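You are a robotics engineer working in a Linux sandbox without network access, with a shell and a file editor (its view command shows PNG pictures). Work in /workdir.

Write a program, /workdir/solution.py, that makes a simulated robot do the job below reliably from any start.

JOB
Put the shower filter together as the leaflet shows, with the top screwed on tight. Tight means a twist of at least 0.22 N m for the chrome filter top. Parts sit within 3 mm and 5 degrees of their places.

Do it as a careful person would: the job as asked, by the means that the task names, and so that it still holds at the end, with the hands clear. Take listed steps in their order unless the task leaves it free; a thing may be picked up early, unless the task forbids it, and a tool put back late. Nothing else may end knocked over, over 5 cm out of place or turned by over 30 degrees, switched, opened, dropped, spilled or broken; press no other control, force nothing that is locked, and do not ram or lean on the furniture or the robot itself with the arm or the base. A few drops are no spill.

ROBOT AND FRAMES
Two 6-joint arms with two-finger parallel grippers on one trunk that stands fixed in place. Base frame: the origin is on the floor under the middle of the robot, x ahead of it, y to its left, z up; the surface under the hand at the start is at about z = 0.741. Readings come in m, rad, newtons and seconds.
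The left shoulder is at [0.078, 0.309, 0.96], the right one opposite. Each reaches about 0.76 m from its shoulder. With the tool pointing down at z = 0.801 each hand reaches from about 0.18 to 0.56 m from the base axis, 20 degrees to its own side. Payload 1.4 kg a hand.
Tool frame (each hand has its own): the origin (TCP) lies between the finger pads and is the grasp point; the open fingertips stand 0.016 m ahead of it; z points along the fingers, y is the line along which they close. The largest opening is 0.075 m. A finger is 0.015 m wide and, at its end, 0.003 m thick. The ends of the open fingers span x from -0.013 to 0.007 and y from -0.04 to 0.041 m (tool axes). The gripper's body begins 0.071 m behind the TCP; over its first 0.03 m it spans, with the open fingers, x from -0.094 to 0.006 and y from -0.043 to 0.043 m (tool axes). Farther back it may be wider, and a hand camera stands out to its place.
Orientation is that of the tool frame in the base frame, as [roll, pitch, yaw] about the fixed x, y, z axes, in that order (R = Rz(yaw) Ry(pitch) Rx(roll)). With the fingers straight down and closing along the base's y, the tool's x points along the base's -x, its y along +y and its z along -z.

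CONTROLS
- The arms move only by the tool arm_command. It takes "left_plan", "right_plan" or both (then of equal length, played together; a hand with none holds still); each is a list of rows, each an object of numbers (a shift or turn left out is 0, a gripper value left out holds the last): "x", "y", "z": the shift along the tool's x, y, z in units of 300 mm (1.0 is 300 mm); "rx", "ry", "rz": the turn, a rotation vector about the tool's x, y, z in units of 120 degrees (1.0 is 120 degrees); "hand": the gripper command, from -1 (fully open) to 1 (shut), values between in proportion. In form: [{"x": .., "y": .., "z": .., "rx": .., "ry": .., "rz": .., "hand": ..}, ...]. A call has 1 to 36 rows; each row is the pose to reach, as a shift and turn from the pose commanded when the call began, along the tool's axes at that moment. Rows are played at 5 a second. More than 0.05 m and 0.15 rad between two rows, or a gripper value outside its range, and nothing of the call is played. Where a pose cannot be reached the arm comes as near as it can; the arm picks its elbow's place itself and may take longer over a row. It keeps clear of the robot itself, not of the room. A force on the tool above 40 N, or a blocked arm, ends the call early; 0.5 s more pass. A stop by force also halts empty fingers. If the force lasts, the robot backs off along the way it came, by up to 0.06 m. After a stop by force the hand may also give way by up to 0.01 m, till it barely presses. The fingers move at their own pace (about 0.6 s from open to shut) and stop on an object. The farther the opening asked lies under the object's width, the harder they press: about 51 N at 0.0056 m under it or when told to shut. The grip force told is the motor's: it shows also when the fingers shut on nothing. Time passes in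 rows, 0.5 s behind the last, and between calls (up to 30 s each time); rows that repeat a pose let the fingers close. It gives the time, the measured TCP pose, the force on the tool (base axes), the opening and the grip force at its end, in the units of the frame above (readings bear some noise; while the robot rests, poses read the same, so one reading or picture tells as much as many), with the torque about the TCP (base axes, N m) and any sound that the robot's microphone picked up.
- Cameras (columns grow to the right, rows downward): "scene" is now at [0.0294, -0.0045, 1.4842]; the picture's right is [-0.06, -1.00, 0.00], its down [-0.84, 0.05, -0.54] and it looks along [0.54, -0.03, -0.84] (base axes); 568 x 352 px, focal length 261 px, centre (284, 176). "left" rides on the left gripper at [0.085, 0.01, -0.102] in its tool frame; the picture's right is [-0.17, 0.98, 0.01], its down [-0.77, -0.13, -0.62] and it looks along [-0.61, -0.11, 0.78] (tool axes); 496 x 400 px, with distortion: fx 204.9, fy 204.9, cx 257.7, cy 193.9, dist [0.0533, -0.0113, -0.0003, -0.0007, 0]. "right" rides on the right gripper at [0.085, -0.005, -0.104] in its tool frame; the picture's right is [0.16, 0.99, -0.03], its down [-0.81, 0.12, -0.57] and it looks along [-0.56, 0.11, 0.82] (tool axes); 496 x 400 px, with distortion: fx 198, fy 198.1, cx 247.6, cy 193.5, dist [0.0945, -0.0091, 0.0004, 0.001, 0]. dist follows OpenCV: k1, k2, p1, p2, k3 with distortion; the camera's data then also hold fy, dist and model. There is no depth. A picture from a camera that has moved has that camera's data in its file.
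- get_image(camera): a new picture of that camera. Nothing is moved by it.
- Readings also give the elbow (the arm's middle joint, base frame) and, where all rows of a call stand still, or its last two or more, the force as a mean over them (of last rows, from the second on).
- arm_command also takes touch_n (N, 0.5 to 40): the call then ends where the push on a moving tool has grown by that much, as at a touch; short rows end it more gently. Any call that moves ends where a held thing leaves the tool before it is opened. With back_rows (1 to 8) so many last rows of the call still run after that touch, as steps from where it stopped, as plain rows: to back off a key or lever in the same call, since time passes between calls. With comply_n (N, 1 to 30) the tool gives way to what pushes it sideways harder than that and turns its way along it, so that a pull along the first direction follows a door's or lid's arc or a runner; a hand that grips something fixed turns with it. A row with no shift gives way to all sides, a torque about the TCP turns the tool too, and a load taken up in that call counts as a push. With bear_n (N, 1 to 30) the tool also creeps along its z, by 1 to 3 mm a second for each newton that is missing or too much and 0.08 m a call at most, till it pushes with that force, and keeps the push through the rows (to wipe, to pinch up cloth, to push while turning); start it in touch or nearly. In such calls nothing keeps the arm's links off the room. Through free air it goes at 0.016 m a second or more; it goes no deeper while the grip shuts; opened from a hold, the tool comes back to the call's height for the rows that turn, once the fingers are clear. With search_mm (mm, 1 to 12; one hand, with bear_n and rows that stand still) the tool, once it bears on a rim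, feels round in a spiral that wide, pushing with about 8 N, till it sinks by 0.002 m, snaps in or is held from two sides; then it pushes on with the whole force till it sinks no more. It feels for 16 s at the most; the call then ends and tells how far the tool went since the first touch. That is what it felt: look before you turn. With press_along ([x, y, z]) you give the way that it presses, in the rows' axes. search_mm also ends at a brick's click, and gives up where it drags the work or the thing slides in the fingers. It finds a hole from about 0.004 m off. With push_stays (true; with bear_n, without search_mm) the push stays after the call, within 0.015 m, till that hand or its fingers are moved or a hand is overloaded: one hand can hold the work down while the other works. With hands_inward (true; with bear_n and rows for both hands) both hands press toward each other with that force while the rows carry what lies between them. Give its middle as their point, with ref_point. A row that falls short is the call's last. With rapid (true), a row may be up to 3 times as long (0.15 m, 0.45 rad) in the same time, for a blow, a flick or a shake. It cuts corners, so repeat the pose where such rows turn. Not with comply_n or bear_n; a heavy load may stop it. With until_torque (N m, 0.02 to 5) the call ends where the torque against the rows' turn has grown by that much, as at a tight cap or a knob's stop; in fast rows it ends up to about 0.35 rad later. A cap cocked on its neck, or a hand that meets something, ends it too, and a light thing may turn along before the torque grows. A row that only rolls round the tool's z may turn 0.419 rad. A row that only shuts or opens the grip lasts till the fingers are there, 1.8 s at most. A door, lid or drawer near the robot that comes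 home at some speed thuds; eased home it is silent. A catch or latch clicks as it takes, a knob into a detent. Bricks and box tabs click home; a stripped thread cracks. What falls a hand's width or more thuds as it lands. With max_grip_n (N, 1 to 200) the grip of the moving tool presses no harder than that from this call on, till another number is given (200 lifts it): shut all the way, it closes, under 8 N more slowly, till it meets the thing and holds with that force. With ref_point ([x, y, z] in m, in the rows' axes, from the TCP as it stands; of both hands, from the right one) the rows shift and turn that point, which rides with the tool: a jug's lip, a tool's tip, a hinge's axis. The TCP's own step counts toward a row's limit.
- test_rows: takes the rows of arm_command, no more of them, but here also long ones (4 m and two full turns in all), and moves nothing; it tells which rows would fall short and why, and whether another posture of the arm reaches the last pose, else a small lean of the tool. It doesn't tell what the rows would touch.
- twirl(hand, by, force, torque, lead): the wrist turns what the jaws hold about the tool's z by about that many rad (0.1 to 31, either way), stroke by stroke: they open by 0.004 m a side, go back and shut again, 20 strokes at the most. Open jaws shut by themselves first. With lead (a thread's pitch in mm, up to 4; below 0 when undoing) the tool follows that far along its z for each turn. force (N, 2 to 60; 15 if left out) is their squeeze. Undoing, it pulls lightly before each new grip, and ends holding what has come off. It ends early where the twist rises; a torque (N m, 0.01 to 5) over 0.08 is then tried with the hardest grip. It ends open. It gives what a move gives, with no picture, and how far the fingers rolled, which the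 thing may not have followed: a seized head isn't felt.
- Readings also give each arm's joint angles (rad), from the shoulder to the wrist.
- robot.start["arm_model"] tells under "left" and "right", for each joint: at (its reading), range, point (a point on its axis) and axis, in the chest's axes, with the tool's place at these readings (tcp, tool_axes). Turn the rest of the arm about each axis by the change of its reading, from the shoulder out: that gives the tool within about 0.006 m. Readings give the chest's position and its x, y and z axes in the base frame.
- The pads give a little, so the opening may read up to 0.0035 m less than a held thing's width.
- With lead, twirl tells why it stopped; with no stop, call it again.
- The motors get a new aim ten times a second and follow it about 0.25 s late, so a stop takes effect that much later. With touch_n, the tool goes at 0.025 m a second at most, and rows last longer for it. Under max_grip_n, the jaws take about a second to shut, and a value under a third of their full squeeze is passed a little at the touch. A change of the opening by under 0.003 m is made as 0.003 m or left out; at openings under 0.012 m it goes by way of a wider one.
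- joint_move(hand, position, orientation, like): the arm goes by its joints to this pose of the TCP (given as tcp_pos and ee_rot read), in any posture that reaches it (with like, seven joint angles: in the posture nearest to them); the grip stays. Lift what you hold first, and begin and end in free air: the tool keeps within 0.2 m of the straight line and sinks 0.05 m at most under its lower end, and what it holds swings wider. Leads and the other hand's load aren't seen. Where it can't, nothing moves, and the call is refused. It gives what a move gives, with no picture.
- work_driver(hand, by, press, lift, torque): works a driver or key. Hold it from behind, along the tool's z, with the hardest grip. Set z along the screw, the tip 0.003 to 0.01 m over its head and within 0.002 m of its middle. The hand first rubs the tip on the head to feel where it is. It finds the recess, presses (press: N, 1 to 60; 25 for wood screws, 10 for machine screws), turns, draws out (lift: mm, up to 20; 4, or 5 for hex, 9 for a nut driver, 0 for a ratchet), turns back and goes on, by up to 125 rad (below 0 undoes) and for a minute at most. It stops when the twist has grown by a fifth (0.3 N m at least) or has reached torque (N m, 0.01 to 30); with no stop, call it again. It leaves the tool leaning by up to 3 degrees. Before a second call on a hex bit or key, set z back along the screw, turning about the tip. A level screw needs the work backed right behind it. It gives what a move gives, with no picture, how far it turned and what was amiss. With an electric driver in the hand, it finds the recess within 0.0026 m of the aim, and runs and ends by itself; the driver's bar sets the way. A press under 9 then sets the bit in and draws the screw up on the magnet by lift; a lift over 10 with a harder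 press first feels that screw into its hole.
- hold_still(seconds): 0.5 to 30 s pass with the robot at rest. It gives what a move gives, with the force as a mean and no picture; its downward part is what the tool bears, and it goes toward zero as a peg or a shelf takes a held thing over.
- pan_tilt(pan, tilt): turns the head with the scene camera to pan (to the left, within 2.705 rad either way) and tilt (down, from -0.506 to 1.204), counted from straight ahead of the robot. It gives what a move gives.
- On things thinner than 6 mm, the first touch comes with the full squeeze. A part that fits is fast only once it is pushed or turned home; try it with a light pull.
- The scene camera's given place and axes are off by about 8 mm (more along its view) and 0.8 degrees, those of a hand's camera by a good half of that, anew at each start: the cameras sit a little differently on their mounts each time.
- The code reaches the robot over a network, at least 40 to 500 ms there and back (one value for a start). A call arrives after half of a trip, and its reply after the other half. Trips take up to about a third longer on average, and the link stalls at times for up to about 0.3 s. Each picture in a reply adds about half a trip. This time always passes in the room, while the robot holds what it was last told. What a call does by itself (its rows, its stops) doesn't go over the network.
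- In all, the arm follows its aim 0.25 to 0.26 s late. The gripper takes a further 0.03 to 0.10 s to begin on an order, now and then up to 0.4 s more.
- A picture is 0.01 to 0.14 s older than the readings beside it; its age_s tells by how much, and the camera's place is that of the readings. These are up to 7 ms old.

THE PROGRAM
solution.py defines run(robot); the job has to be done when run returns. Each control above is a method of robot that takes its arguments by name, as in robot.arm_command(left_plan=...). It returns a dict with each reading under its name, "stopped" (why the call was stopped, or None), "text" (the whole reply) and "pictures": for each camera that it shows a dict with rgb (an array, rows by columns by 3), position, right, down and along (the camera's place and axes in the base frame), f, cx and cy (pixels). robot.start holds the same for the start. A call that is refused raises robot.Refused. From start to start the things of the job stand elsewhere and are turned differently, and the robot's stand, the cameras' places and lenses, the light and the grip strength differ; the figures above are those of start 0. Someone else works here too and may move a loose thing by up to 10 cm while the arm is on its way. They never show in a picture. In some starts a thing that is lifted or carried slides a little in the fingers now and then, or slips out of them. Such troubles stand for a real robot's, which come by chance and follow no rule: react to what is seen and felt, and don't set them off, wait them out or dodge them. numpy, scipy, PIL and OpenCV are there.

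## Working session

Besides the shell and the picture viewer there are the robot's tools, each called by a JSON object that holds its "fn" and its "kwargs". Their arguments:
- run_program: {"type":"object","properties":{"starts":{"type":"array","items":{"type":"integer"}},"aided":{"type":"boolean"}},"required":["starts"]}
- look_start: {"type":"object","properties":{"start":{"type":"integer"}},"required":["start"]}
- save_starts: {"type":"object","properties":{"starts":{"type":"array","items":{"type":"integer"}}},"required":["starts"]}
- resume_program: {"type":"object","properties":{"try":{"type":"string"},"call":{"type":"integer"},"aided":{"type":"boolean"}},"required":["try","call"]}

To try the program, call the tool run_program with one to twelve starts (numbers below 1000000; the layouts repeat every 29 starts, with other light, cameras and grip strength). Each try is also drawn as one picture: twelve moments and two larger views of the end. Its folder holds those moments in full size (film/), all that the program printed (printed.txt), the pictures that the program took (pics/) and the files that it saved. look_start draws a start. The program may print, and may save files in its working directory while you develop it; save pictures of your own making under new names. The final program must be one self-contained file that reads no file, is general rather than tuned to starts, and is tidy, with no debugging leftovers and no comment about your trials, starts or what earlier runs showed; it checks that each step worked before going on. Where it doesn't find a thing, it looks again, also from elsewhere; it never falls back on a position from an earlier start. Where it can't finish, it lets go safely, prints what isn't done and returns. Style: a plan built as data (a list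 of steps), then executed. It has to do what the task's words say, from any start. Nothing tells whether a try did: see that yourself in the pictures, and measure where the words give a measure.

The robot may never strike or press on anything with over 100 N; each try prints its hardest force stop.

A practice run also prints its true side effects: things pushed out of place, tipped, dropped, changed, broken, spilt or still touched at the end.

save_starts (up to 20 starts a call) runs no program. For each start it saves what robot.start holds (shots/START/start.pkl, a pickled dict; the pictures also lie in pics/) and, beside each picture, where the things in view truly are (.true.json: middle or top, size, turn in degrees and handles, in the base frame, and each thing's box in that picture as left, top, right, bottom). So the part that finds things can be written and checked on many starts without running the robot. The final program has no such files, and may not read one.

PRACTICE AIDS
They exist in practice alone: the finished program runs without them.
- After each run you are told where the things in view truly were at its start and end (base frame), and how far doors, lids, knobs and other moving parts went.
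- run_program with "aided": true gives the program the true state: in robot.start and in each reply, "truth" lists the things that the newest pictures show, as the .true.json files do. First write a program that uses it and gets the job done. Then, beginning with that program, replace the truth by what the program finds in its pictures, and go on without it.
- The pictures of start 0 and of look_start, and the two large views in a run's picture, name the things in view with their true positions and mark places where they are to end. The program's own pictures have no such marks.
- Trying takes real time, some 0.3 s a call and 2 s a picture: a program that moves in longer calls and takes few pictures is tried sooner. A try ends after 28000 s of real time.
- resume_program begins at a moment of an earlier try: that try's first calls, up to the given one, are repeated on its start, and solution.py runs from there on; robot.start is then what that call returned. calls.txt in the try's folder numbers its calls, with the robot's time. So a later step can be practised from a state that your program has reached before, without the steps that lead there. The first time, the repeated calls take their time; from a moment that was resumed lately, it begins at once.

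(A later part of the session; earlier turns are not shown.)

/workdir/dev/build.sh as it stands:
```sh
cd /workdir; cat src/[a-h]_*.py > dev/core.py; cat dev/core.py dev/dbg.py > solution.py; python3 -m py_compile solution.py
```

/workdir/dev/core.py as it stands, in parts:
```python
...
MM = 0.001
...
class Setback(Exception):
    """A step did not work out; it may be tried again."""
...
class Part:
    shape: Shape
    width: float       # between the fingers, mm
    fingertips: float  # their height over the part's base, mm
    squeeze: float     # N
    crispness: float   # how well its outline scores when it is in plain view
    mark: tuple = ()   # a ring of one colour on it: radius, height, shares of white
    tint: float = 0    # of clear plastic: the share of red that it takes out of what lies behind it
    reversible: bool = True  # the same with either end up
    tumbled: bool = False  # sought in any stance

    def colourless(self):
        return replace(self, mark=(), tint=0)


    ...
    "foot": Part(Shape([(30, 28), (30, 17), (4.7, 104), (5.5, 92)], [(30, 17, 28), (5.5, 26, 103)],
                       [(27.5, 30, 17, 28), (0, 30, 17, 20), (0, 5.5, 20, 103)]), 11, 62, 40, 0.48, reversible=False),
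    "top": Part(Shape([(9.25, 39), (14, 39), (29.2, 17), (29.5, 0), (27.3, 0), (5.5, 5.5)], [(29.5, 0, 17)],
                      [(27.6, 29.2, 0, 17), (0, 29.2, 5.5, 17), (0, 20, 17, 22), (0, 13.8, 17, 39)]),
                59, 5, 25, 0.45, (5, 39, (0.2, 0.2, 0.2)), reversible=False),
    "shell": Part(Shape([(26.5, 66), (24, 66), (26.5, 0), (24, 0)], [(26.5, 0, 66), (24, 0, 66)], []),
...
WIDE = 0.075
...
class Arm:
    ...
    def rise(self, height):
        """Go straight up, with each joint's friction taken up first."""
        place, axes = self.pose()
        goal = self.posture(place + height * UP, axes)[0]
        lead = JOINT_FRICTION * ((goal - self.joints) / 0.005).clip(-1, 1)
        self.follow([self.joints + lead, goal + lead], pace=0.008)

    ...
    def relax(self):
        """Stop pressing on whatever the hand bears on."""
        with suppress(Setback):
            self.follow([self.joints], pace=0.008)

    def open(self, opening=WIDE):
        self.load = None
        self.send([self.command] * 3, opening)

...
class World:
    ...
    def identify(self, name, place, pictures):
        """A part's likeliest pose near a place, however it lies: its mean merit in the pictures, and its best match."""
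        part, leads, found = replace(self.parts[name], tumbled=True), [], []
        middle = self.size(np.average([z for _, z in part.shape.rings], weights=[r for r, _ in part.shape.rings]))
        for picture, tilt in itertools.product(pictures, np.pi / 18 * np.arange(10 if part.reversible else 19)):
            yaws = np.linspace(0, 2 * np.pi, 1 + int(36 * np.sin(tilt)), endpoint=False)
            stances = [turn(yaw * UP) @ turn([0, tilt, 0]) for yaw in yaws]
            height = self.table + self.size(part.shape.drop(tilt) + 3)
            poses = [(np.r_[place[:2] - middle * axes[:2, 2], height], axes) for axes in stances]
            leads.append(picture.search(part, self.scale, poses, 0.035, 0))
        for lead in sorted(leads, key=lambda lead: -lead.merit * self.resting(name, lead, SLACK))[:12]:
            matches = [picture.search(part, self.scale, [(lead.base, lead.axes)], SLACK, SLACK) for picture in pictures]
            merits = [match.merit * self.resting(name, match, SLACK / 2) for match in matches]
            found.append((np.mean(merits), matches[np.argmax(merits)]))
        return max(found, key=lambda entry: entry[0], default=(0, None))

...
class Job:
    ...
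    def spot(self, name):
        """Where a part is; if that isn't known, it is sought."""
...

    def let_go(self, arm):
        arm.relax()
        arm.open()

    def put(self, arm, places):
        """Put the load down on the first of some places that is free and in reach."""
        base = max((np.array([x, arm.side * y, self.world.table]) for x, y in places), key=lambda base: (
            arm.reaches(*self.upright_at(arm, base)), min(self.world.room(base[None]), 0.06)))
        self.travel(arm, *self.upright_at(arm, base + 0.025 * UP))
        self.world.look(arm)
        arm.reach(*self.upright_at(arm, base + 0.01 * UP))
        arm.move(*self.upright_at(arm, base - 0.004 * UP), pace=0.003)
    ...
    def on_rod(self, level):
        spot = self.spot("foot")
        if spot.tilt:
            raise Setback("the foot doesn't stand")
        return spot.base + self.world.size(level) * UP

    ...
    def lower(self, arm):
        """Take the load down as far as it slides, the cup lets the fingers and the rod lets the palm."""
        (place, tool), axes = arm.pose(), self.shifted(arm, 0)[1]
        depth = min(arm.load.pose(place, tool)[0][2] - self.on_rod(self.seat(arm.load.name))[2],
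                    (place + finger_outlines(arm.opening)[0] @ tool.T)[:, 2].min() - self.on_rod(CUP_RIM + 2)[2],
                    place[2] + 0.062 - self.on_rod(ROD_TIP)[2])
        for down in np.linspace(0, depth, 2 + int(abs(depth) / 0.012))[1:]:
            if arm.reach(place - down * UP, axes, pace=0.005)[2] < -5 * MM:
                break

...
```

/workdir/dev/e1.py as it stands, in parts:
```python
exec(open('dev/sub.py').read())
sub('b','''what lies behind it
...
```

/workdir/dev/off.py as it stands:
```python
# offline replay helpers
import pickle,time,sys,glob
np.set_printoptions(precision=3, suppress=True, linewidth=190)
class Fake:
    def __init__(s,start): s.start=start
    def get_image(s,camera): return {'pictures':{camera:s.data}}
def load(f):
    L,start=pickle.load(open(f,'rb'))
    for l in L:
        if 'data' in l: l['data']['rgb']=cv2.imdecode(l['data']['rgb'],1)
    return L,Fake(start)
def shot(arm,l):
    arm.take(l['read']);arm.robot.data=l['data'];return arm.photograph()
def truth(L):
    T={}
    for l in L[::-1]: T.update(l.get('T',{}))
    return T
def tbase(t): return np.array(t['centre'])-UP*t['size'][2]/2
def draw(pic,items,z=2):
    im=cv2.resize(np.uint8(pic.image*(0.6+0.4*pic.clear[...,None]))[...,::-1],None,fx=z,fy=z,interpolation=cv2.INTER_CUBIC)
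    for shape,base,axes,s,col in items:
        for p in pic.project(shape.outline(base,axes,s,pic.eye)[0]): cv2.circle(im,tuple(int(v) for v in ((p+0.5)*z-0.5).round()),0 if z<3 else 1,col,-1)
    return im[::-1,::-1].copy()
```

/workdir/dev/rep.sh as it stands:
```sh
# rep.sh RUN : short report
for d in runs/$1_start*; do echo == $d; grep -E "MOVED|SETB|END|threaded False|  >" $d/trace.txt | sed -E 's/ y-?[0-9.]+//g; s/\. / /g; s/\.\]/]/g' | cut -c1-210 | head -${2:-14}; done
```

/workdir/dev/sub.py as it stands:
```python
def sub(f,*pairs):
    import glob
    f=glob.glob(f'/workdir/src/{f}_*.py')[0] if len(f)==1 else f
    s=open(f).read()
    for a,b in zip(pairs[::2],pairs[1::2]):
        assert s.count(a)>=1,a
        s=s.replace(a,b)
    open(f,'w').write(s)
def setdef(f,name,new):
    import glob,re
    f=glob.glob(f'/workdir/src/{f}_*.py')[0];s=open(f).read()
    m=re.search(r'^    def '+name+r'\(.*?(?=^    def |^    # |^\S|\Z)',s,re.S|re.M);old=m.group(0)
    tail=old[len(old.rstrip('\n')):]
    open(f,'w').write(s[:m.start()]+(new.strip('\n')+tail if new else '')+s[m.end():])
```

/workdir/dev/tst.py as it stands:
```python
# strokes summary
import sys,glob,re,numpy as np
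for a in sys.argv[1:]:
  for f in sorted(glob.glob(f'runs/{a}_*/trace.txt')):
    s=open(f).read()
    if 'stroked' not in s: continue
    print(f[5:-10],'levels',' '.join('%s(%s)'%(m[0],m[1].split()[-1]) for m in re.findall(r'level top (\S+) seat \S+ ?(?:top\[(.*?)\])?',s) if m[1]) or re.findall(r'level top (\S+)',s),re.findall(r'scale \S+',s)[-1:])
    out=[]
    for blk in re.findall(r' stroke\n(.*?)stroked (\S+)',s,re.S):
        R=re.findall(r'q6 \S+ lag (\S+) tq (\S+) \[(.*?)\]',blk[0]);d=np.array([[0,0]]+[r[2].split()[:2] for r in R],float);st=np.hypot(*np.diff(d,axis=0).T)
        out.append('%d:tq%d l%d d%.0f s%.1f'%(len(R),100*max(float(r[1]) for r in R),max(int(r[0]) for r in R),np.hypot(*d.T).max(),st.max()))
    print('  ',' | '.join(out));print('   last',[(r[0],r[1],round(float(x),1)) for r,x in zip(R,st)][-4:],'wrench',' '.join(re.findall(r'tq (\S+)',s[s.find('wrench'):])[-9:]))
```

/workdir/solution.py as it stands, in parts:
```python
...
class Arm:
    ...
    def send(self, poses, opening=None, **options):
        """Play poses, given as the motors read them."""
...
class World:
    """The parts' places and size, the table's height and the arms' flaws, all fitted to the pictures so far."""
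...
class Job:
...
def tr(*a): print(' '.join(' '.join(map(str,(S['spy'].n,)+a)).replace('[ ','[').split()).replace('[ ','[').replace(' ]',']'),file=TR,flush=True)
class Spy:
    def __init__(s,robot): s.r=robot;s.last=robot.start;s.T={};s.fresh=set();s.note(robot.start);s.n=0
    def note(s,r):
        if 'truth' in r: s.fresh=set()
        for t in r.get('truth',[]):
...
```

```bash
cd /workdir; sh dev/rep.sh 044 8; for s in 18 28; do echo; awk '/STEP put on the first/{f=1} f' runs/044_start$s/trace.txt | cut -c1-200 | sed -n 10,45p; done
```

```text
== runs/044_start18
29 MOVED foot [0.536, 0.036, 0.792] [0.481, 0.054, 0.792] t 0
29 SETBACK the foot is no longer where it was foo[481 54 738] t0
147 SETBACK the foot is no longer where it was foo[286 76 782] t7
175 SETBACK the foot doesn't stand foo[363 474 834] t17
177 SETBACK the foot doesn't stand foo[363 474 834] t17
179 SETBACK the foot doesn't stand foo[363 474 834] t17
181 SETBACK the foot doesn't stand foo[363 474 834] t17
183 SETBACK the foot doesn't stand foo[363 474 834] t17
== runs/044_start19
486 END was[0 0 19] t0 min[0 0 24] t0 car[-1 -1 65] t0 cot[-1 -1 44] t0 foo[323 1 747] t0 top[0 0 83] t0 she[0 -1 24] t0 scale 0.952 true 0.971 real 2106 cpu 57
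== runs/044_start20
29 MOVED foot [0.423, 0.075, 0.796] [0.475, 0.118, 0.796] t 0
29 SETBACK the foot is no longer where it was foo[475 118 744] t0
502 END was[0 0 20] t0 min[-1 0 46] t0 car[-1 0 25] t0 cot[-1 0 67] t0 foo[330 2 744] t0 top[0 0 86] t0 she[0 0 24] t0 scale 0.980 true 1.000 real 2285 cpu 59
== runs/044_start21
484 END was[0 0 21] t0 min[0 0 50] t0 car[1 0 27] t0 cot[1 0 74] t0 foo[324 -5 747] t0 top[0 0 94] t0 she[0 0 27] t0 scale 1.090 true 1.106 real 2022 cpu 72
== runs/044_start25
139 MOVED mineral [0.499, 0.117, 0.758] [0.505, 0.19, 0.758] t 0
139 SETBACK the mineral is no longer where it was min[183 192 6] t0
158 SETBACK the mineral slipped out of the fingers min[183 193 26] t0
554 END was[1 0 20] t0 min[0 0 46] t0 car[0 1 25] t0 cot[0 0 67] t0 foo[328 -3 741] t0 top[0 0 86] t0 she[0 1 25] t0 scale 0.987 true 1.000 real 2495 cpu 94
== runs/044_start26
588 END was[0 0 20] t0 min[0 0 48] t0 car[0 -1 25] t0 cot[0 0 70] t0 foo[327 2 739] t0 top[0 0 90] t0 she[0 -1 25] t0 scale 1.031 true 1.048 real 2365 cpu 81
== runs/044_start27
159 SETBACK something is in the way of the left fingers
515 END was[0 0 19] t0 min[0 -1 64] t0 car[0 -1 44] t0 cot[0 0 23] t0 foo[333 -2 749] t0 top[0 0 82] t0 she[0 -1 23] t0 scale 0.943 true 0.962 real 2346 cpu 70
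== runs/044_start28
146 SETBACK the foot is no longer where it was foo[290 51 786] t3
176 SETBACK the foot doesn't stand foo[400 258 706] t108
178 SETBACK the foot doesn't stand foo[400 258 706] t108
180 SETBACK the foot doesn't stand foo[400 258 706] t108
182 SETBACK the foot doesn't stand foo[400 258 706] t108
184 SETBACK the foot doesn't stand foo[400 258 706] t108
186 SETBACK the foot doesn't stand foo[400 258 706] t108
188 SETBACK the foot doesn't stand foo[400 258 706] t108

122 rise [-0.8 0.9 16.8]
123 look l min89 s1.014 L[-0.1 0.7 17.9] op45.1 t0.5/T0
125 align
127 gap min92 sta127 sta129 min42 see [-0.7 1.8 119.4] L[-0.2 0.7 17.9] op45.1 t1.1/T2 est [-1.1 1.7 121.2] true [0. 1. 119.] ft0
130 gap min93 sta131 sta137 min45 see [0.8 0.1 111.] L[-0.2 0.6 18.] op45.1 t0.3/T1 est [0.7 -0. 112.3] true [1. 0. 111.] ft0
133 gap min94 sta126 sta136 min42 see [0.4 -0.5 110.4] L[-0.3 0.6 18.1] op45.1 t0.1/T1 est [0.1 -0. 111.8] true [1. 0. 110.] ft0
136 gap min96 sta130 sta137 min45 see [-0.1 -0.2 97.1] L[-0.3 0.6 18.1] op45.1 t0.1/T1 est [0.4 -0.3 98.6] true [1. -1. 97.] ft0
136 threaded True
136 lower
137 reach [0.7 0.4 1.5] [0.6 -0.1 -3.6]
138 reach [0.6 -0. -0.] [1.1 -0.1 -3.6]
139 reach [0.5 -0.3 -0.2] [1.5 -0.4 -3.9]
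140 reach [0.3 -0.2 0.1] [1.7 -0.6 -3.7]
141 reach [0.7 -0.3 -0.4] [2.3 -0.8 -4.1]
142 reach [0.1 -0. 0.7] [2.3 -0.9 -3.4]
144 inspect foot
147 look l sta43 sta45 s1.012
147 SETBACK the foot is no longer where it was foo[286. 76. 782.] t7 y135.0
147 recover
151 look l top0 she127 s1.012
153 look l cot67 top0 she107 s1.013
155 look l car93 cot87 top106 she103 s1.013
155 ident foot [317.9 12.7] 3 m30 [330.9 16.9 835.1] t144 T [310. 20. 900.] t3
159 look l top0 she126 s1.013
161 look l cot61 top0 she107 s1.013
163 look l car96 cot88 top99 she102 s1.013
163 ident foot [320. 10.] 3 m32 [357.4 26.4 830.2] t128 T [314. 17. 898.] t7
165 look l cot80 s1.014
167 look l s1.014
169 look l cot81 she139 s1.015
169 ident foot [600. 180.] 3 m50 [600. 172.6 847.9] t147 T [567. 210. 898.] t3
171 look l car97 cot86 s1.015
173 look l s1.015
175 look l s1.015
175 ident foot [370. 470.] 3 m34 [375.2 491.1 847.9] t152 T [363. 474. 897.] t17
175 SETBACK the foot doesn't stand foo[363. 474. 834.] t17 y-88.0

121 rise [-0.8 2.6 19.3]
122 look l min91 s0.960 L[2.8 0.6 18.1] op42.7 t1.8/T1
124 align
126 gap min88 sta139 sta114 min50 see [1.7 -1.1 110.5] L[2.8 0.6 18.1] op42.7 t0.5/T1 est [1.6 0.4 115.2] true [1. -1. 110.5] ft0
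129 gap min86 min87 sta128 sta117 min43 see [0.3 2. 106.1] L[2.9 0.6 18.2] op42.7 t0.2/T1 est [0.5 2.7 109.3] true [0. 1. 105.5] ft0
132 gap min88 sta136 sta117 min40 see [0.3 -0.2 107.1] L[2.9 0.6 18.2] op42.7 t0.4/T1 est [0.5 0.6 108.4] true [0. -1. 105.5] ft0
135 gap min89 sta125 sta123 min46 see [0.5 -0.4 90.5] L[3. 0.5 18.2] op42.7 t0.1/T1 est [0.5 -0.5 92.7] true [0. -1. 90.5] ft0
135 threaded True
135 lower
136 reach [0.5 -0.1 1.] [0.5 -1.6 -3.3]
137 reach [0.7 -0.2 0.1] [1. -1.7 -3.2]
138 reach [0.7 -0.1 0.4] [1.6 -1.8 -2.9]
139 reach [0.3 -0.7 -0.9] [1.9 -2.3 -3.6]
140 reach [-0.2 -0.3 2.] [1.7 -2.6 -1.9]
141 reach [-0.2 0.3 -0.6] [1.5 -2.3 -2.4]
143 inspect foot
146 look l sta45 sta56 s0.959
146 SETBACK the foot is no longer where it was foo[290. 51. 786.] t3 y147.0
146 recover
151 look r car100 cot79 top100 she110 s0.959
153 look r car108 cot17 top0 she0 s0.959
155 look r car102 cot92 top0 she0 s0.959
155 ident foot [320.8 -1.4] 3 m21 [323.5 24.2 812.6] t125 T [284. 418. 968.] t22
159 look r car101 cot51 top115 she108 s0.959
161 look r car82 cot17 top0 s0.959
163 look r car105 cot93 top0 she0 s0.959
163 ident foot [320. -10.] 3 m19 [344. 20.5 793.6] t122 T [285. 418. 967.] t23
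166 look l car100 cot98 top31 she157 s0.960
168 look l car54 cot100 s0.960
170 look l car103 cot98 she127 s0.961
170 ident foot [590. 50.] 3 m52 [615.5 25.5 844.] t163 T [562. 72. 893.] t4
172 look l cot0 s0.961
174 look l cot78 s0.961
176 look l s0.961
176 ident foot [350. 420.] 3 m17 [338.6 430. 827.] t149 T [400. 258. 762.] t108
176 SETBACK the foot doesn't stand foo[400. 258. 706.] t108 y-107.0
```

```bash
cd /workdir && export OMP_NUM_THREADS=1; sed -n 140,148p runs/044_start18/calls.txt | cut -c1-300; python3 dev/show.py c=3 s=560 044_18 135 136 147 044_28 134 135 146; cat dev/tp.py
```

```text
140 242.6 s arm_command
141 244.0 s arm_command
142 245.4 s arm_command
143 246.4 s arm_command
144 252.5 s arm_command
145 257.3 s arm_command
146 260.6 s arm_command
147 260.7 s get_image
148 263.1 s arm_command
# tp.py run first last : measured and commanded TCP
exec(open('dev/core.py').read());exec(open('dev/off.py').read());np.set_printoptions(precision=1)
r='runs/'+sys.argv[1].replace('_','_start');rb=Fake(pickle.load(open('runs/028_start8/log.pkl','rb'))[1]);A={h:Arm(rb,h) for h in('left','right')}
for n,h,Q,q,lev,ld in pickle.load(open(r+'/lags.pkl','rb')):
    if int(sys.argv[2])<=n<=int(sys.argv[3]):
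        a=A[h];p,R=a.chain(q)[:2];c,Rc=a.chain(Q[-1])[:2];print(n,h[0],len(Q),'at',p*1000,'cmd',(c-p)*1000,'z',R[:2,2]*57.3,'lag',((Q[-1]-q)*1000).round().astype(int),'q6 %.2f'%q[5])
```

View /workdir/view/a.png

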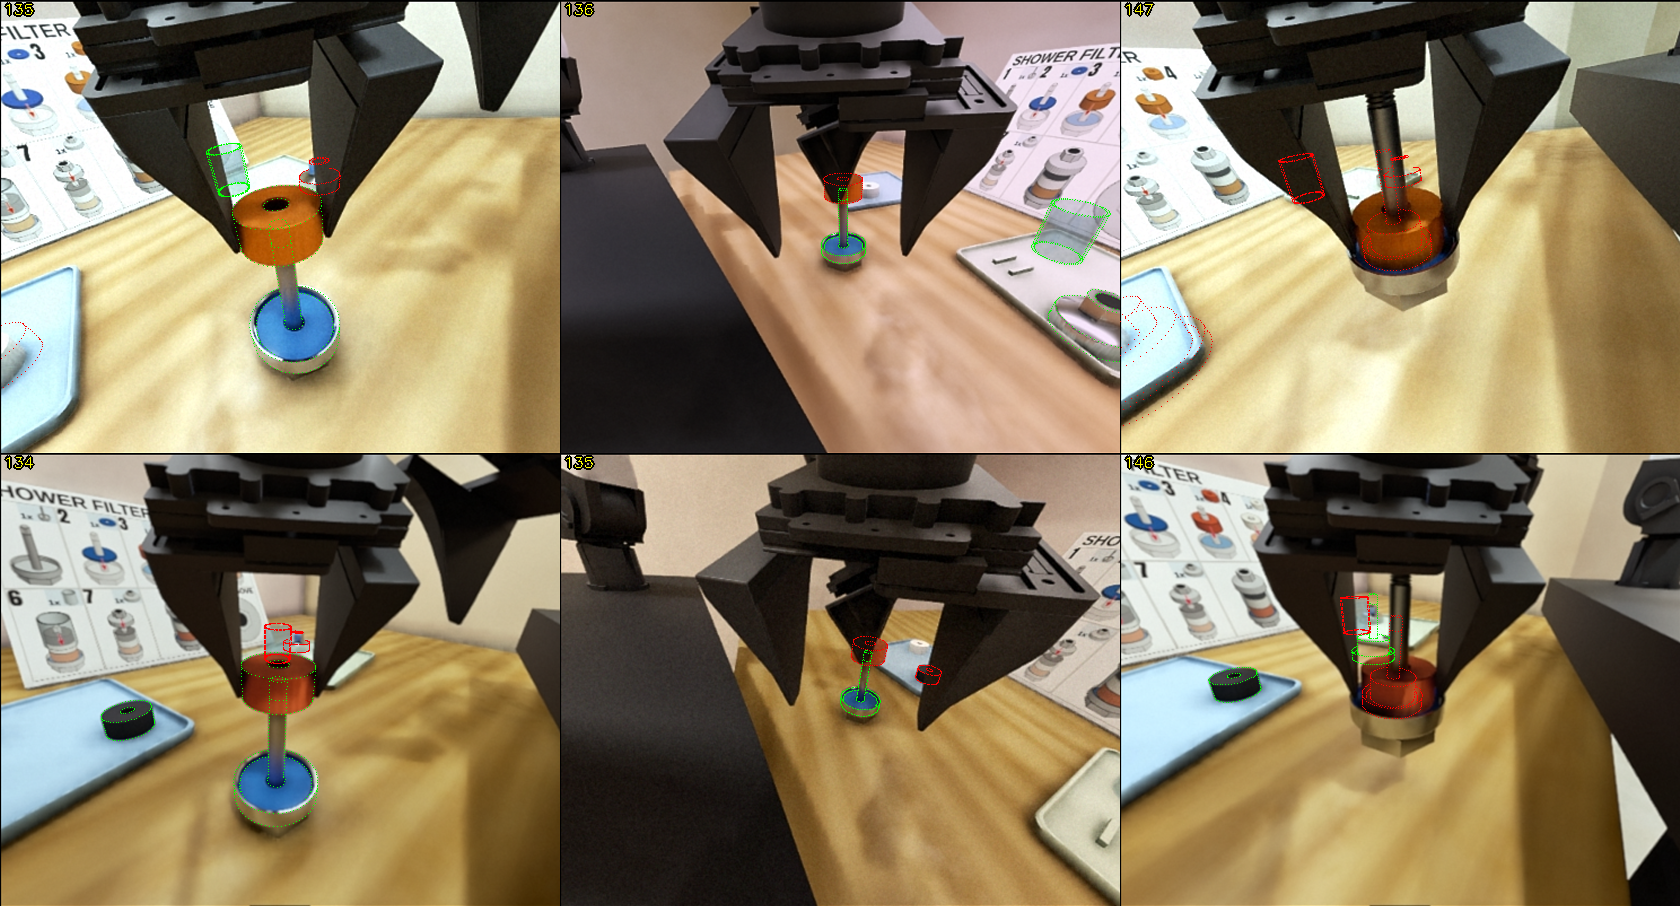

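```bash
cd /workdir && export OMP_NUM_THREADS=1; python3 dev/tst.py 044 | cut -c1-260; awk '$1>=148 && $1<=175' runs/044_start27/trace.txt | cut -c1-200;  awk '/STEP tighten/{f=1} f' runs/044_start26/trace.txt | cut -c1-200
```

```text
044_start19 levels 90.5(87.) 86.0(83.) 85.5(83.) ['scale 0.952']
   8:tq10 l19 d3 s1.6 | 8:tq8 l20 d4 s1.4 | 8:tq9 l23 d4 s1.4 | 8:tq11 l23 d5 s1.8 | 8:tq12 l24 d5 s1.3 | 6:tq23 l31 d2 s1.6
   last [('20', '0.04', 0.7), ('18', '0.08', 0.7), ('31', '0.22', 0.5), ('31', '0.23', 1.6)] wrench 0.45 0.45 0.49 0.49 0.64 0.53
044_start20 levels 92.0(91.) 86.0(86.) 86.0(86.) ['scale 0.980']
   8:tq9 l24 d6 s2.1 | 8:tq9 l21 d5 s2.0 | 8:tq10 l25 d7 s2.0 | 8:tq11 l27 d8 s2.1 | 8:tq7 l22 d6 s1.8 | 8:tq8 l20 d5 s2.1 | 8:tq22 l36 d7 s5.3
   last [('21', '0.10', 0.5), ('35', '0.17', 2.1), ('36', '0.22', 5.3), ('28', '0.21', 5.2)] wrench 0.34 0.39 0.51 0.50
044_start21 levels 90.5(99.) 86.5(94.) 86.5(94.) ['scale 1.090']
   8:tq9 l25 d6 s2.0 | 8:tq11 l26 d6 s1.8 | 8:tq8 l26 d6 s2.2 | 8:tq10 l26 d6 s1.8 | 8:tq10 l26 d8 s2.3 | 5:tq22 l33 d12 s6.2
   last [('22', '0.03', 0.9), ('28', '0.16', 2.4), ('33', '0.22', 6.2), ('33', '0.22', 4.5)] wrench 0.57 0.40 0.57 0.54
044_start25 levels 92.0(91.) 86.5(86.) 86.5(86.) ['scale 0.987']
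   8:tq11 l20 d6 s3.0 | 8:tq11 l23 d7 s2.4 | 8:tq10 l26 d6 s2.3 | 8:tq10 l22 d3 s1.8 | 8:tq8 l24 d5 s2.0 | 8:tq14 l22 d5 s2.3 | 8:tq19 l34 d11 s6.5 | 2:tq24 l32 d7 s4.8
   last [('32', '0.21', 3.1), ('31', '0.24', 4.8)] wrench 0.42 0.49 0.53 0.61
044_start26 levels 91.0(95.) 85.5(90.) 85.5(90.) ['scale 1.031']
   8:tq10 l22 d2 s2.1 | 8:tq10 l22 d4 s1.3 | 8:tq9 l21 d3 s1.7 | 8:tq9 l20 d4 s1.5 | 8:tq9 l19 d3 s1.7 | 8:tq11 l25 d4 s1.7 | 3:tq20 l35 d11 s5.3
   last [('27', '0.14', 1.5), ('35', '0.20', 5.3), ('31', '0.20', 4.9)] wrench 0.41 0.47 0.57 0.56
044_start27 levels 91.0(87.) 86.0(82.) 86.5(82.) ['scale 0.943']
   8:tq11 l19 d5 s1.9 | 8:tq11 l21 d6 s2.1 | 8:tq10 l20 d5 s1.6 | 8:tq10 l18 d6 s2.1 | 8:tq8 l21 d8 s2.4 | 8:tq8 l19 d8 s2.2 | 4:tq21 l30 d6 s4.6
   last [('24', '0.04', 0.7), ('22', '0.06', 1.0), ('23', '0.18', 1.7), ('30', '0.21', 4.6)] wrench 0.46 0.39 0.49 0.44 0.32 0.57 0.45 0.65 0.51
148 look l sta123 s0.935
148 level cotton 24.8 seat 24.8 cot[0. 0. 23.] t0 y136.0 foo[315. -9. 749.] t0 y15.0
148 STEP put on the second cartridge clock 246 real 379
150 lift carbon
152 look l car104 s0.935
153 reach [2.9 -2. 1.9] [2.5 -1.7 -2.4]
154 look l car86 s0.935
156 reach [-1.5 0.2 -1.5] [1.2 -1.5 -3.6]
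159 reach [4.3 -0.9 5.] [3.4 -0.7 3.3]
159 SETBACK something is in the way of the left fingers
159 recover
161 lift carbon
163 look l car105 s0.935
165 reach [-2.8 1.4 -0.7] [1.8 0.4 -3.5]
166 look l car91 s0.935
168 reach [-5.2 2.4 -5.4] [-2.6 2.4 -8.1]
171 reach [0.3 -0.1 1.3] [0.5 1.5 -3.6]
172 look l car77 s0.935
175 shut 42.1 15.4
542 STEP tighten the top clock 854 real 1965
547 look r sta113 s1.031
549 reach [-0.6 -0.4 -0.3] [-1.3 -0.6 -5.6]
550 look r sta97 s1.031
551 reach [0.1 0.1 0.7] [-1.2 -0.6 -4.9]
552 reach [-0.4 -0.1 -0.3] [-1.5 -0.6 -5.1]
555 shut 60.8 58.5
556 rise [-4.1 -4.4 8.6]
558 look r sta89 s1.031 L[0.5 1.6 106.2] op60.8 t35.7/T36
559 hold_cup
560 reach [-2.8 1.1 0.2] [-2.4 0.9 -3.8]
562 reach [0.8 -1.3 -0.] [-1.7 -0.2 -3.8]
564 reach [3.6 -3.6 2.3] [1.3 -3.3 -1.9]
565 reach [0.5 -0.4 0.8] [1.8 -3.6 -1.2]
568 shut 62.8 57.6
568 wrench
569 q6 -1.45 lag 49 tq 0.41 [-1.9 -1. -1.] [-1.7, -1.5, -1.2] 60.8
570 q6 -1.42 lag 57 tq 0.47 [-1.7 -1. -0.9] [-2.6, -1.2, -1.4] 60.8
571 q6 -1.41 lag 66 tq 0.57 [-1.5 -1.1 -1.] [-3.6, -2.4, -1.3] 60.8
572 q6 -1.41 lag 70 tq 0.56 [-1.6 -1.1 -0.9] [-1.3, -1.4, -0.9] 60.8
576 STEP stand the filter on the table clock 915 real 2247
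576 put
579 look r sta95 s1.031 L[0.6 1.5 106.1] op60.8 t0.3/T1
580 reach [-2. -0. 8.3] [-1.7 -0. 3.]
583 inspect foot
585 look r sta91 s1.031
585 inspect foot
587 look r sta89 s1.031
587 level top 85.5 seat 92.0 top[0. 0. 90.] t0 y-124.0 foo[327. 2. 739.] t0 y144.0
587 STEP take the hands away clock 937 real 2361
588 END was[0. 0. 20.] t0 y173.0 min[0. 0. 48.] t0 y-99.0 car[0. -1. 25.] t0 y-42.0 cot[0. 0. 70.] t0 y-112.0 foo[327. 2. 739.] t0 y144.0 top[0. 0. 90.] t0 y-124.0 she[0. -1. 25.] t0 y151.0 scale 1.03
```

```bash
cd /workdir && export OMP_NUM_THREADS=1 && python3 - <<'E'
exec(open('dev/sub.py').read())
sub('g','CUP_RIM + 2)','CUP_RIM + 6)')
setdef('g','let_go','''
    def let_go(self, arm):
        """Open the fingers; where a rim around them is in the way, come up out of it first."""
        width = arm.opening
        arm.relax()
        arm.open()
        if arm.opening < WIDE - 10 * MM:
            arm.open(width + 2 * MM)
            arm.rise(0.01)
            arm.open()
''')
sub('b','''    reversible: bool = True  # the same with either end up
''','''    most_tilt: int = 90  # degrees: beyond this it can't lie, or looks the same as with less
''','0.48, reversible=False','0.48, most_tilt=110','0.2)), reversible=False','0.2)), most_tilt=180')
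sub('f','np.pi / 18 * np.arange(10 if part.reversible else 19)','np.radians(range(0, part.most_tilt + 1, 10))')
sub('g','''        if spot.tilt:
            raise Setback("the foot doesn't stand")''','''        if spot.tilt:
            self.last_touch = self.world.spots.pop("foot").base
            raise Setback("the foot doesn't stand")''')
E
sh dev/build.sh; cat dev/resume.py dev/sab.py; grep STEP runs/044_start{19,21,26}/trace.txt | grep "tighten\|top d"
```

```text
# resume.py RUN CALL FIRST [LAST] [PATCH]
import sys,pickle,zlib,base64,os
os.system('sh dev/build.sh');a=sys.argv+['99',''][len(sys.argv)-4:]
s=pickle.load(open(f"runs/{a[1].replace('_','_start')}/states.pkl",'rb'))[int(a[2])]
open('solution.py','a').write(f"STATE={base64.b64encode(zlib.compress(s))!r}\nFROM={a[2]};FIRST={a[3]};LAST={a[4]};PATCH={a[5]!r}\n")


# development only: drop parts, then have the program get them back
def lay(job,name):
    rng=S.setdefault('rng',np.random.default_rng(int(abs(job.robot.start['left_tcp_pos'][0])*1e5)))
    job.take_stock();S['home']=job.spot(name).base.copy();arm=job.pick(name)
    while True:
        base=np.array([rng.uniform(.36,.48),arm.side*rng.uniform(0,.3),job.world.table])
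        if job.world.room(base[None],name)>0.06: break
    place,axes=job.upright_at(arm,base+0.045*UP)
    job.travel(arm,place,axes@turn([0,rng.uniform(0,.7)*(name in('mineral','top','shell')),0]));arm.open();tr('LAID',name,base*1000)
def fetch(job,name):
    arm=job.pick(name);tr('FETCHED',name)
    if name=='foot': job.stand(arm)
    elif name=='washer': job.setbacks=1;job.add(2)
    else:
        job.travel(arm,*job.upright_at(arm,S['home']+0.02*UP));arm.reach(*job.upright_at(arm,S['home']));job.let_go(arm);job.world.new_spot(name,S['home'])
PLAN=PLAN[:3]+[(f.__name__+' '+n,f,n) for n in ('foot','washer','shell','mineral','top') for f in (lay,fetch)];TRIES=3
def _run(robot):
    job=Job(robot)
    for step in PLAN:
        if not carry_out(job,*step):
            with suppress(Setback): job.busy.open()
runs/044_start19/trace.txt:312 STEP run the top down its thread clock 544 real 790
runs/044_start19/trace.txt:438 STEP tighten the top clock 764 real 1726
runs/044_start21/trace.txt:311 STEP run the top down its thread clock 546 real 846
runs/044_start21/trace.txt:436 STEP tighten the top clock 756 real 1653
runs/044_start26/trace.txt:396 STEP run the top down its thread clock 615 real 1045
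runs/044_start26/trace.txt:542 STEP tighten the top clock 854 real 1965
```

```bash
cd /workdir && cat > dev/sab2.py <<'E'


# development only: let the whole filter slip while it is carried
def slip(arm):
    load=arm.load;arm.send([arm.command]*3,WIDE);tr('SLIPPED')
    p,a=arm.command;arm.load=None;arm.send([(p-k*0.012*a[:,2],a) for k in (1,2,3,4)]);arm.load=load;arm.send([arm.command]*4,0)
_hold=Job.hold_cup;_put=Job.put;_look=World.look
def variant(robot): return int(abs(robot.start['left_tcp_pos'][0])*1e4)%2
def look(w,arm,wanted=()):
    if arm.load and arm.load.name=='foot' and 'top' in S['job'].levels and not S.get('slipped') and variant(arm.robot)==0:
        S['slipped']=1;slip(arm)
    return _look(w,arm,wanted)
def put(j,arm,places):
    if 'top' in j.levels and not S.get('slipped'):
        S['slipped']=1;slip(arm)
    return _put(j,arm,places)
World.look=look;Job.put=put
E
sh dev/build.sh; cat dev/sab2.py >> solution.py; python3 -m py_compile solution.py
```

```text
(no output)
```

{"fn": "run_program", "kwargs": {"starts": [18,28,0,1], "aided": true}}

```text
start 18: the program ran to its end; ended at 1147 s after 653 calls; force stops 0; side effects: none; picture: runs/045_start18/film.png
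truly, at the start (base frame, m): chrome filter foot middle [0.536, 0.036, 0.792], turned -169.0 degrees; blue sealing washer middle [0.478, -0.138, 0.753], turned -114.0 degrees; mineral cartridge middle [0.608, 0.198, 0.755], turned -75.0 degrees; cotton cartridge middle [0.507, 0.161, 0.755], turned -161.0 degrees; carbon cartridge middle [0.494, 0.26, 0.755], turned 101.0 degrees; clear filter shell middle [0.552, -0.16, 0.778], turned 123.0 degrees; chrome filter top middle [0.426, -0.221, 0.763], turned 29.0 degrees; green filter tray middle [0.498, -0.194, 0.744], turned -111.0 degrees
truly, at the end (base frame, m): chrome filter foot middle [0.338, -0.086, 0.769], turned 20.0 degrees; blue sealing washer middle [0.328, -0.057, 0.769], turned -160.0 degrees; mineral cartridge middle [0.332, -0.071, 0.768], turned -160.0 degrees; cotton cartridge middle [0.34, -0.092, 0.768], turned -160.0 degrees; carbon cartridge middle [0.348, -0.113, 0.768], turned 20.0 degrees; clear filter shell middle [0.34, -0.091, 0.768], turned -159.0 degrees; chrome filter top middle [0.357, -0.136, 0.769], turned -160.0 degrees; green filter tray middle [0.498, -0.194, 0.744], turned -111.0 degrees; blue cartridge tray middle [0.537, 0.187, 0.744], turned -110.0 degrees
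stand the foot where both hands reach it: the foot is no longer where it was
tighten the top: the foot slipped out of the fingers
tighten the top: the right fingers didn't get the hold they should
tighten the top: the right fingers didn't get the hold they should
tighten the top: the right fingers didn't get the hold they should
tighten the top: the right fingers didn't get the hold they should
tighten the top: the right fingers didn't get the hold they should
tighten the top: the right fingers didn't get the hold they should
tighten the top: the right fingers didn't get the hold they should
Not done: tighten the top; stand the filter on the table; take the hands away

start 28: the program ran to its end; ended at 1347 s after 685 calls; force stops 0; side effects: none; picture: runs/045_start28/film.png
truly, at the start (base frame, m): chrome filter foot middle [0.496, -0.134, 0.792], turned 134.0 degrees; blue sealing washer middle [0.419, -0.253, 0.757], turned -65.0 degrees; mineral cartridge middle [0.604, 0.048, 0.758], turned -3.0 degrees; cotton cartridge middle [0.586, 0.118, 0.758], turned 16.0 degrees; carbon cartridge middle [0.494, 0.012, 0.758], turned -39.0 degrees; clear filter shell middle [0.504, -0.254, 0.78], turned -90.0 degrees; chrome filter top middle [0.52, -0.346, 0.765], turned 130.0 degrees; green filter tray middle [0.467, -0.306, 0.748], turned -91.0 degrees
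truly, at the end (base frame, m): chrome filter foot middle [0.374, 0.046, 0.77], turned -49.0 degrees; blue sealing washer middle [0.396, 0.066, 0.77], turned 131.0 degrees; mineral cartridge middle [0.386, 0.057, 0.77], turned 131.0 degrees; cotton cartridge middle [0.37, 0.043, 0.77], turned 131.0 degrees; carbon cartridge middle [0.354, 0.028, 0.77], turned 131.0 degrees; clear filter shell middle [0.37, 0.043, 0.77], turned 131.0 degrees; chrome filter top middle [0.336, 0.012, 0.77], turned -48.0 degrees; green filter tray middle [0.467, -0.306, 0.748], turned -91.0 degrees
stand the filter on the table: the foot slipped out of the fingers
stand the filter on the table: the filter had fallen over
stand the filter on the table: the left fingers didn't get the hold they should
stand the filter on the table: the left fingers didn't get the hold they should
stand the filter on the table: the left fingers didn't get the hold they should
stand the filter on the table: the left fingers didn't get the hold they should
stand the filter on the table: the left fingers didn't get the hold they should
stand the filter on the table: the left fingers didn't get the hold they should
Not done: stand the filter on the table; take the hands away

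start 0: the program ran to its end; ended at 1298 s after 575 calls; force stops 0; side effects: none; picture: runs/045_start0/film.png
truly, at the start (base frame, m): chrome filter foot middle [0.483, -0.078, 0.792], turned -14.0 degrees; blue sealing washer middle [0.426, -0.225, 0.756], turned 79.0 degrees; mineral cartridge middle [0.532, 0.115, 0.757], turned 45.0 degrees; cotton cartridge middle [0.569, 0.185, 0.757], turned -63.0 degrees; carbon cartridge middle [0.591, 0.098, 0.757], turned -172.0 degrees; clear filter shell middle [0.531, -0.222, 0.779], turned 162.0 degrees; chrome filter top middle [0.423, -0.32, 0.765], turned -21.0 degrees; green filter tray middle [0.468, -0.271, 0.747], turned -90.0 degrees
truly, at the end (base frame, m): chrome filter foot middle [0.304, -0.156, 0.792], turned -88.0 degrees; blue sealing washer middle [0.303, -0.157, 0.762], turned 21.0 degrees; mineral cartridge middle [0.303, -0.157, 0.775], turned -74.0 degrees; cotton cartridge middle [0.303, -0.156, 0.796], turned 164.0 degrees; carbon cartridge middle [0.304, -0.157, 0.817], turned 33.0 degrees; clear filter shell middle [0.303, -0.157, 0.797], turned 106.0 degrees; chrome filter top middle [0.304, -0.156, 0.843], turned -10.0 degrees; green filter tray middle [0.468, -0.271, 0.747], turned -90.0 degrees
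put on the third cartridge: the carbon is no longer where it was
stand the filter on the table: the foot slipped out of the fingers
stand the filter on the table: the filter had fallen over
The filter is together and its top is tight.

start 1: the program ran to its end; ended at 1004 s after 555 calls; force stops 0; side effects: none; picture: runs/045_start1/film.png
truly, at the start (base frame, m): chrome filter foot middle [0.506, 0.047, 0.791], turned 20.0 degrees; blue sealing washer middle [0.44, -0.167, 0.751], turned -58.0 degrees; cotton cartridge middle [0.476, 0.162, 0.753], turned 87.0 degrees; carbon cartridge middle [0.543, 0.197, 0.753], turned -45.0 degrees; mineral cartridge middle [0.451, 0.218, 0.753], turned 73.0 degrees; clear filter shell middle [0.515, -0.147, 0.777], turned 133.0 degrees; chrome filter top middle [0.431, -0.253, 0.761], turned 65.0 degrees; green filter tray middle [0.485, -0.207, 0.742], turned -82.0 degrees; blue cartridge tray middle [0.512, 0.212, 0.742], turned -78.0 degrees
truly, at the end (base frame, m): chrome filter foot middle [0.316, -0.151, 0.791], turned -133.0 degrees; blue sealing washer middle [0.316, -0.151, 0.759], turned -139.0 degrees; cotton cartridge middle [0.316, -0.151, 0.773], turned -43.0 degrees; carbon cartridge middle [0.316, -0.151, 0.795], turned 137.0 degrees; mineral cartridge middle [0.316, -0.151, 0.818], turned -102.0 degrees; clear filter shell middle [0.315, -0.151, 0.796], turned 29.0 degrees; chrome filter top middle [0.316, -0.151, 0.846], turned 166.0 degrees; green filter tray middle [0.485, -0.207, 0.742], turned -82.0 degrees; blue cartridge tray middle [0.512, 0.212, 0.742], turned -78.0 degrees
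stand the filter on the table: the foot slipped out of the fingers
stand the filter on the table: the filter had fallen over
The filter is together and its top is tight.
```

```bash
cd /workdir && for s in 18 28 0; do echo == $s; awk '/SLIPPED/{f=1} f' runs/045_start$s/trace.txt | cut -c1-170 | head -$([ $s = 28 ] && echo 70 || echo 36); done
```

```text
== 18
526 SLIPPED
528 SETBACK the foot slipped out of the fingers foo[312. -2. 738.] t0 y92.0
528 recover
535 look r s1.019
537 look r s1.019
539 look r s1.019
539 ident foot [310. -70.] 3 m69 [312.7 -44.3 771.6] t91 T [337. -86. 769.] t90
541 look r s1.019
543 look r s1.019
545 look r s1.019
545 ident foot [290. -10.] 3 m25 [308.4 -52. 739.4] t20 T [337. -86. 769.] t90
547 look r s1.019
549 look r s1.019
551 look r s1.019
551 ident foot [320. -130.] 3 m74 [352.4 -157.3 776.6] t92 T [337. -86. 769.] t90
551 lift foot
553 look r sta67 s1.019
554 reach [-0.8 1. 1.4] [-0.7 0.9 -2.8]
555 look r sta50 s1.019
557 reach [-1.5 -1.2 -3.7] [-2. -0.2 -5.9]
559 reach [-0.1 -0.2 0.6] [-3.1 -1.4 -5.7]
560 look r sta71 s1.019
563 shut 59.8 31.6
563 SETBACK the right fingers didn't get the hold they should
563 recover
565 lift foot
567 look r sta48 s1.019
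569 reach [-0.9 -1. 0.8] [-0.1 1.8 -3.4]
570 look r sta67 s1.019
572 reach [-1.6 -2.6 -3.3] [-1.4 -0.4 -6.2]
575 reach [0.5 0.8 1.7] [-1.5 -0. -2.9]
576 look r sta70 s1.019
579 shut 60.0 31.9
579 SETBACK the right fingers didn't get the hold they should
579 recover
581 lift foot
== 28
537 SLIPPED
539 SETBACK the foot slipped out of the fingers foo[308. -37. 744.] t36 y94.0
539 recover
547 look r s0.968
549 look r s0.968
551 look r s0.968
551 ident foot [310. -100.] 3 m69 [331.4 -38.3 768.2] t86 T [341. -82. 770.] t90
553 look r s0.968
555 look r s0.968
557 look r s0.968
557 ident foot [290. -10.] 3 m27 [307.7 19.4 802.1] t110 T [341. -82. 770.] t90
559 look r s0.968
561 look r s0.968
563 look r s0.968
563 ident foot [350. -20.] 3 m34 [324. -2.1 793.8] t92 T [341. -82. 770.] t90
563 lift foot
565 look r sta109 s0.968
567 reach [0.8 0.6 3.] [-2.8 2.8 -0.8]
568 look r sta121 s0.968
570 reach [-0.9 -2.1 -2.6] [-3.5 1. -3.]
571 reach [1.2 -0.1 0.1] [-2.5 0.9 -3.]
572 look r sta129 s0.968
575 shut 53.3 32.2
576 rise [-3.4 -2.5 14.3]
577 look r sta37 sta121 s0.968 L[-28.3 0.7 63.] op50.9 t80.3/T79
577 put
579 look r sta7 sta81 s0.968 L[-54. 0.6 37.5] op50.4 t45.5/T90
580 reach [-61.6 -54.7 36.5] [-16. -16. 16.]
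583 SETBACK the filter had fallen over
583 recover
589 look l s0.968
591 look l s0.968
593 look l s0.968
593 ident foot [325. 0.] 3 m85 [413.4 81. 770.] t90 T [376. 42. 770.] t90
593 lift foot
595 look l sta74 s0.968
597 reach [-1.2 1.9 -0.3] [-3. -1.4 -4.2]
598 look l sta71 s0.968
600 reach [0.4 1.4 -2.8] [-2.7 -0.2 -6.6]
603 reach [0.6 -0.4 2.2] [-1.1 1.3 -2.2]
604 look l sta79 s0.968
607 shut 56.9 33.5
607 SETBACK the left fingers didn't get the hold they should
607 recover
609 lift foot
611 look l sta78 s0.968
612 reach [-1.1 -1.9 1.3] [-1. -1.6 -2.9]
613 look l sta75 s0.968
615 reach [-3. 3.1 -3.9] [-3.5 1. -6.2]
617 reach [0.1 0.6 0.4] [-3.9 2.9 -6.7]
618 look l sta75 s0.968
621 shut 56.6 32.6
621 SETBACK the left fingers didn't get the hold they should
621 recover
623 lift foot
625 look l sta75 s0.968
626 reach [-1.4 -2.8 0.2] [-1.2 -2.4 -3.9]
627 look l sta79 s0.968
629 reach [-1.2 4.4 -1.4] [-2.2 1.4 -5.1]
632 reach [0.7 -0.5 2.1] [-1.8 2. -1.5]
633 look l sta77 s0.968
636 shut 56.6 32.9
636 SETBACK the left fingers didn't get the hold they should
636 recover
638 lift foot
640 look l sta76 s0.968
641 reach [-0.3 -1.5 0.4] [-0.2 -1.3 -3.6]
642 look l sta73 s0.968
644 reach [-3.3 3.2 -3.3] [-3. 1.5 -6.4]
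647 reach [2.4 -2.7 3.9] [-0.2 -1.7 0.8]
== 0
516 SLIPPED
518 SETBACK the foot slipped out of the fingers foo[310. -40. 737.] t36 y-34.0
518 recover
526 look r s0.962
528 look r s0.962
530 look r s0.962
530 ident foot [280. -120.] 3 m68 [293.4 -45.2 768.] t92 T [307. -95. 770.] t90
532 look r s0.962
534 look r s0.962
536 look r s0.962
536 ident foot [280. -60.] 3 m59 [326. -155.3 774.9] t93 T [307. -95. 770.] t90
539 look l s0.962
541 look l s0.962
543 look l s0.962
543 ident foot [300. 0.] 3 m27 [289.5 -70.4 759.5] t42 T [307. -95. 770.] t90
543 lift foot
546 look r sta85 s0.962
548 reach [1. -0.1 3.7] [-2. 1.9 1.]
549 look r sta108 s0.962
551 reach [0.1 -4.2 -3.9] [-1.9 -1.6 -2.3]
552 reach [-0.4 -1.1 -0.9] [-2.2 -2.6 -3.1]
553 look r sta128 s0.962
556 shut 50.2 37.8
557 rise [-3. -5.1 12.9]
558 look r sta86 sta118 s0.962 L[-39.4 0.5 55.7] op50.2 t88.0/T88
558 put
560 look r sta117 s0.962 L[-39.3 0.6 55.6] op50.2 t12.6/T13
561 reach [-8.9 -3.8 5.3] [-7.5 -3.3 0.5]
564 SETBACK the filter had fallen over
564 recover
568 look r s0.962
570 look r s0.962
572 look r s0.962
572 ident foot [310. -150.] 3 m108 [304.9 -154.4 741.2] t0 T [304. -156. 792.] t0
572 inspect foot
574 look r sta107 s0.962
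```

```bash
cd /workdir && export OMP_NUM_THREADS=1; grep -h "slipped" runs/0[23]*/printed.txt runs/044*/printed.txt | sort | uniq -c; grep -l "slipped" runs/0[23]*/printed.txt; cat dev/tfall.py; python3 dev/tp.py 045_28 575 582; python3 dev/show.py c=3 s=560 045_28 572 577 579 045_18 547 549 551
```

```text
      1 put in the washer: the washer slipped out of the fingers
      2 put on the first cartridge: the mineral slipped out of the fingers
      1 put on the second cartridge: the mineral slipped out of the fingers
      3 put on the top: the top slipped out of the fingers
runs/028_start2/printed.txt
runs/037_start10/printed.txt
runs/037_start11/printed.txt
runs/037_start14/printed.txt
runs/039_start11/printed.txt
# tfall.py run name first last : fallen search offline
exec(open('dev/core.py').read());exec(open('dev/off.py').read())
L,rb=load('runs/'+sys.argv[1].replace('_','_start')+'/log.pkl');name=sys.argv[2]
if 'arm_model' not in rb.start: rb=load('runs/037_start13/log.pkl')[1]
A={h:Arm(rb,h) for h in('left','right')};w=World(tuple(A.values()))
for l in L:
    if l['cam']=='scene': continue
    a=A[l['cam']]
    if a.mount is None: shot(a,l)
    if not int(sys.argv[3])<=l['n']<=int(sys.argv[4]) or not l.get('fits'): continue
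    p=shot(a,l);F=l['fits'];p.eye,p.axes,w.scale=F[-1]['eye'],F[-1]['cam'],F[-1]['scale'];w.table=l['T']['foot']['foot_top_z'][0]
    for f in F:
        if f['name']!=name and f['merit']>.5: cv2.fillConvexPoly(p.clear,cv2.convexHull(f['px'].round().astype(np.int32)),0)
    t=time.time();o=''
    for tilt in(0,PARTS[name].lying):
        m=w.scan(name,[p],SLACK,0.05,[tilt]);w.spots={}
        if m: o+=' | %d sh%d %s %s'%(m.merit*100,m.shown*100,m.base,m.axes[:,2].round(2))
    print(l['n'],l['cam'][0],'%.0fs'%(time.time()-t),o,flush=True)
print(L[-1]['T'][name])
575 r 2 at [ 346.8 -103.5  773. ] cmd [-3.   0.9 -2.2] z [-10.3  41.6] lag [ 6  5  4 -3  0  4] q6 -1.44
576 r 6 at [ 343.4 -106.1  787.5] cmd [ 8.9  4.5 13.3] z [-10.9  41. ] lag [  0 -31 -13   1 -10   7] q6 -1.45
578 r 25 at [371.1  26.5 781.7] cmd [-24.2 -13.2 -93.4] z [-4.5 -8.3] lag [  9 247 -88 -38 -27  11] q6 -0.08
580 r 10 at [371.7  27.3 785.4] cmd [ -2.8  11.  -39.4] z [-4.4 -8.2] lag [ 10  92 -37 -69 -28  11] q6 -0.08
581 r 16 at [372.6  28.5 787.7] cmd [-14.5  -0.5   0.2] z [-3.6 -7.2] lag [ 12  -4  20  27 -27  11] q6 -0.07
582 r 3 at [374.4  26.7 787.7] cmd [-1.8  1.8  0. ] z [-3.7 -7.5] lag [  4 -18  34 -21  -3  -1] q6 -0.07
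```

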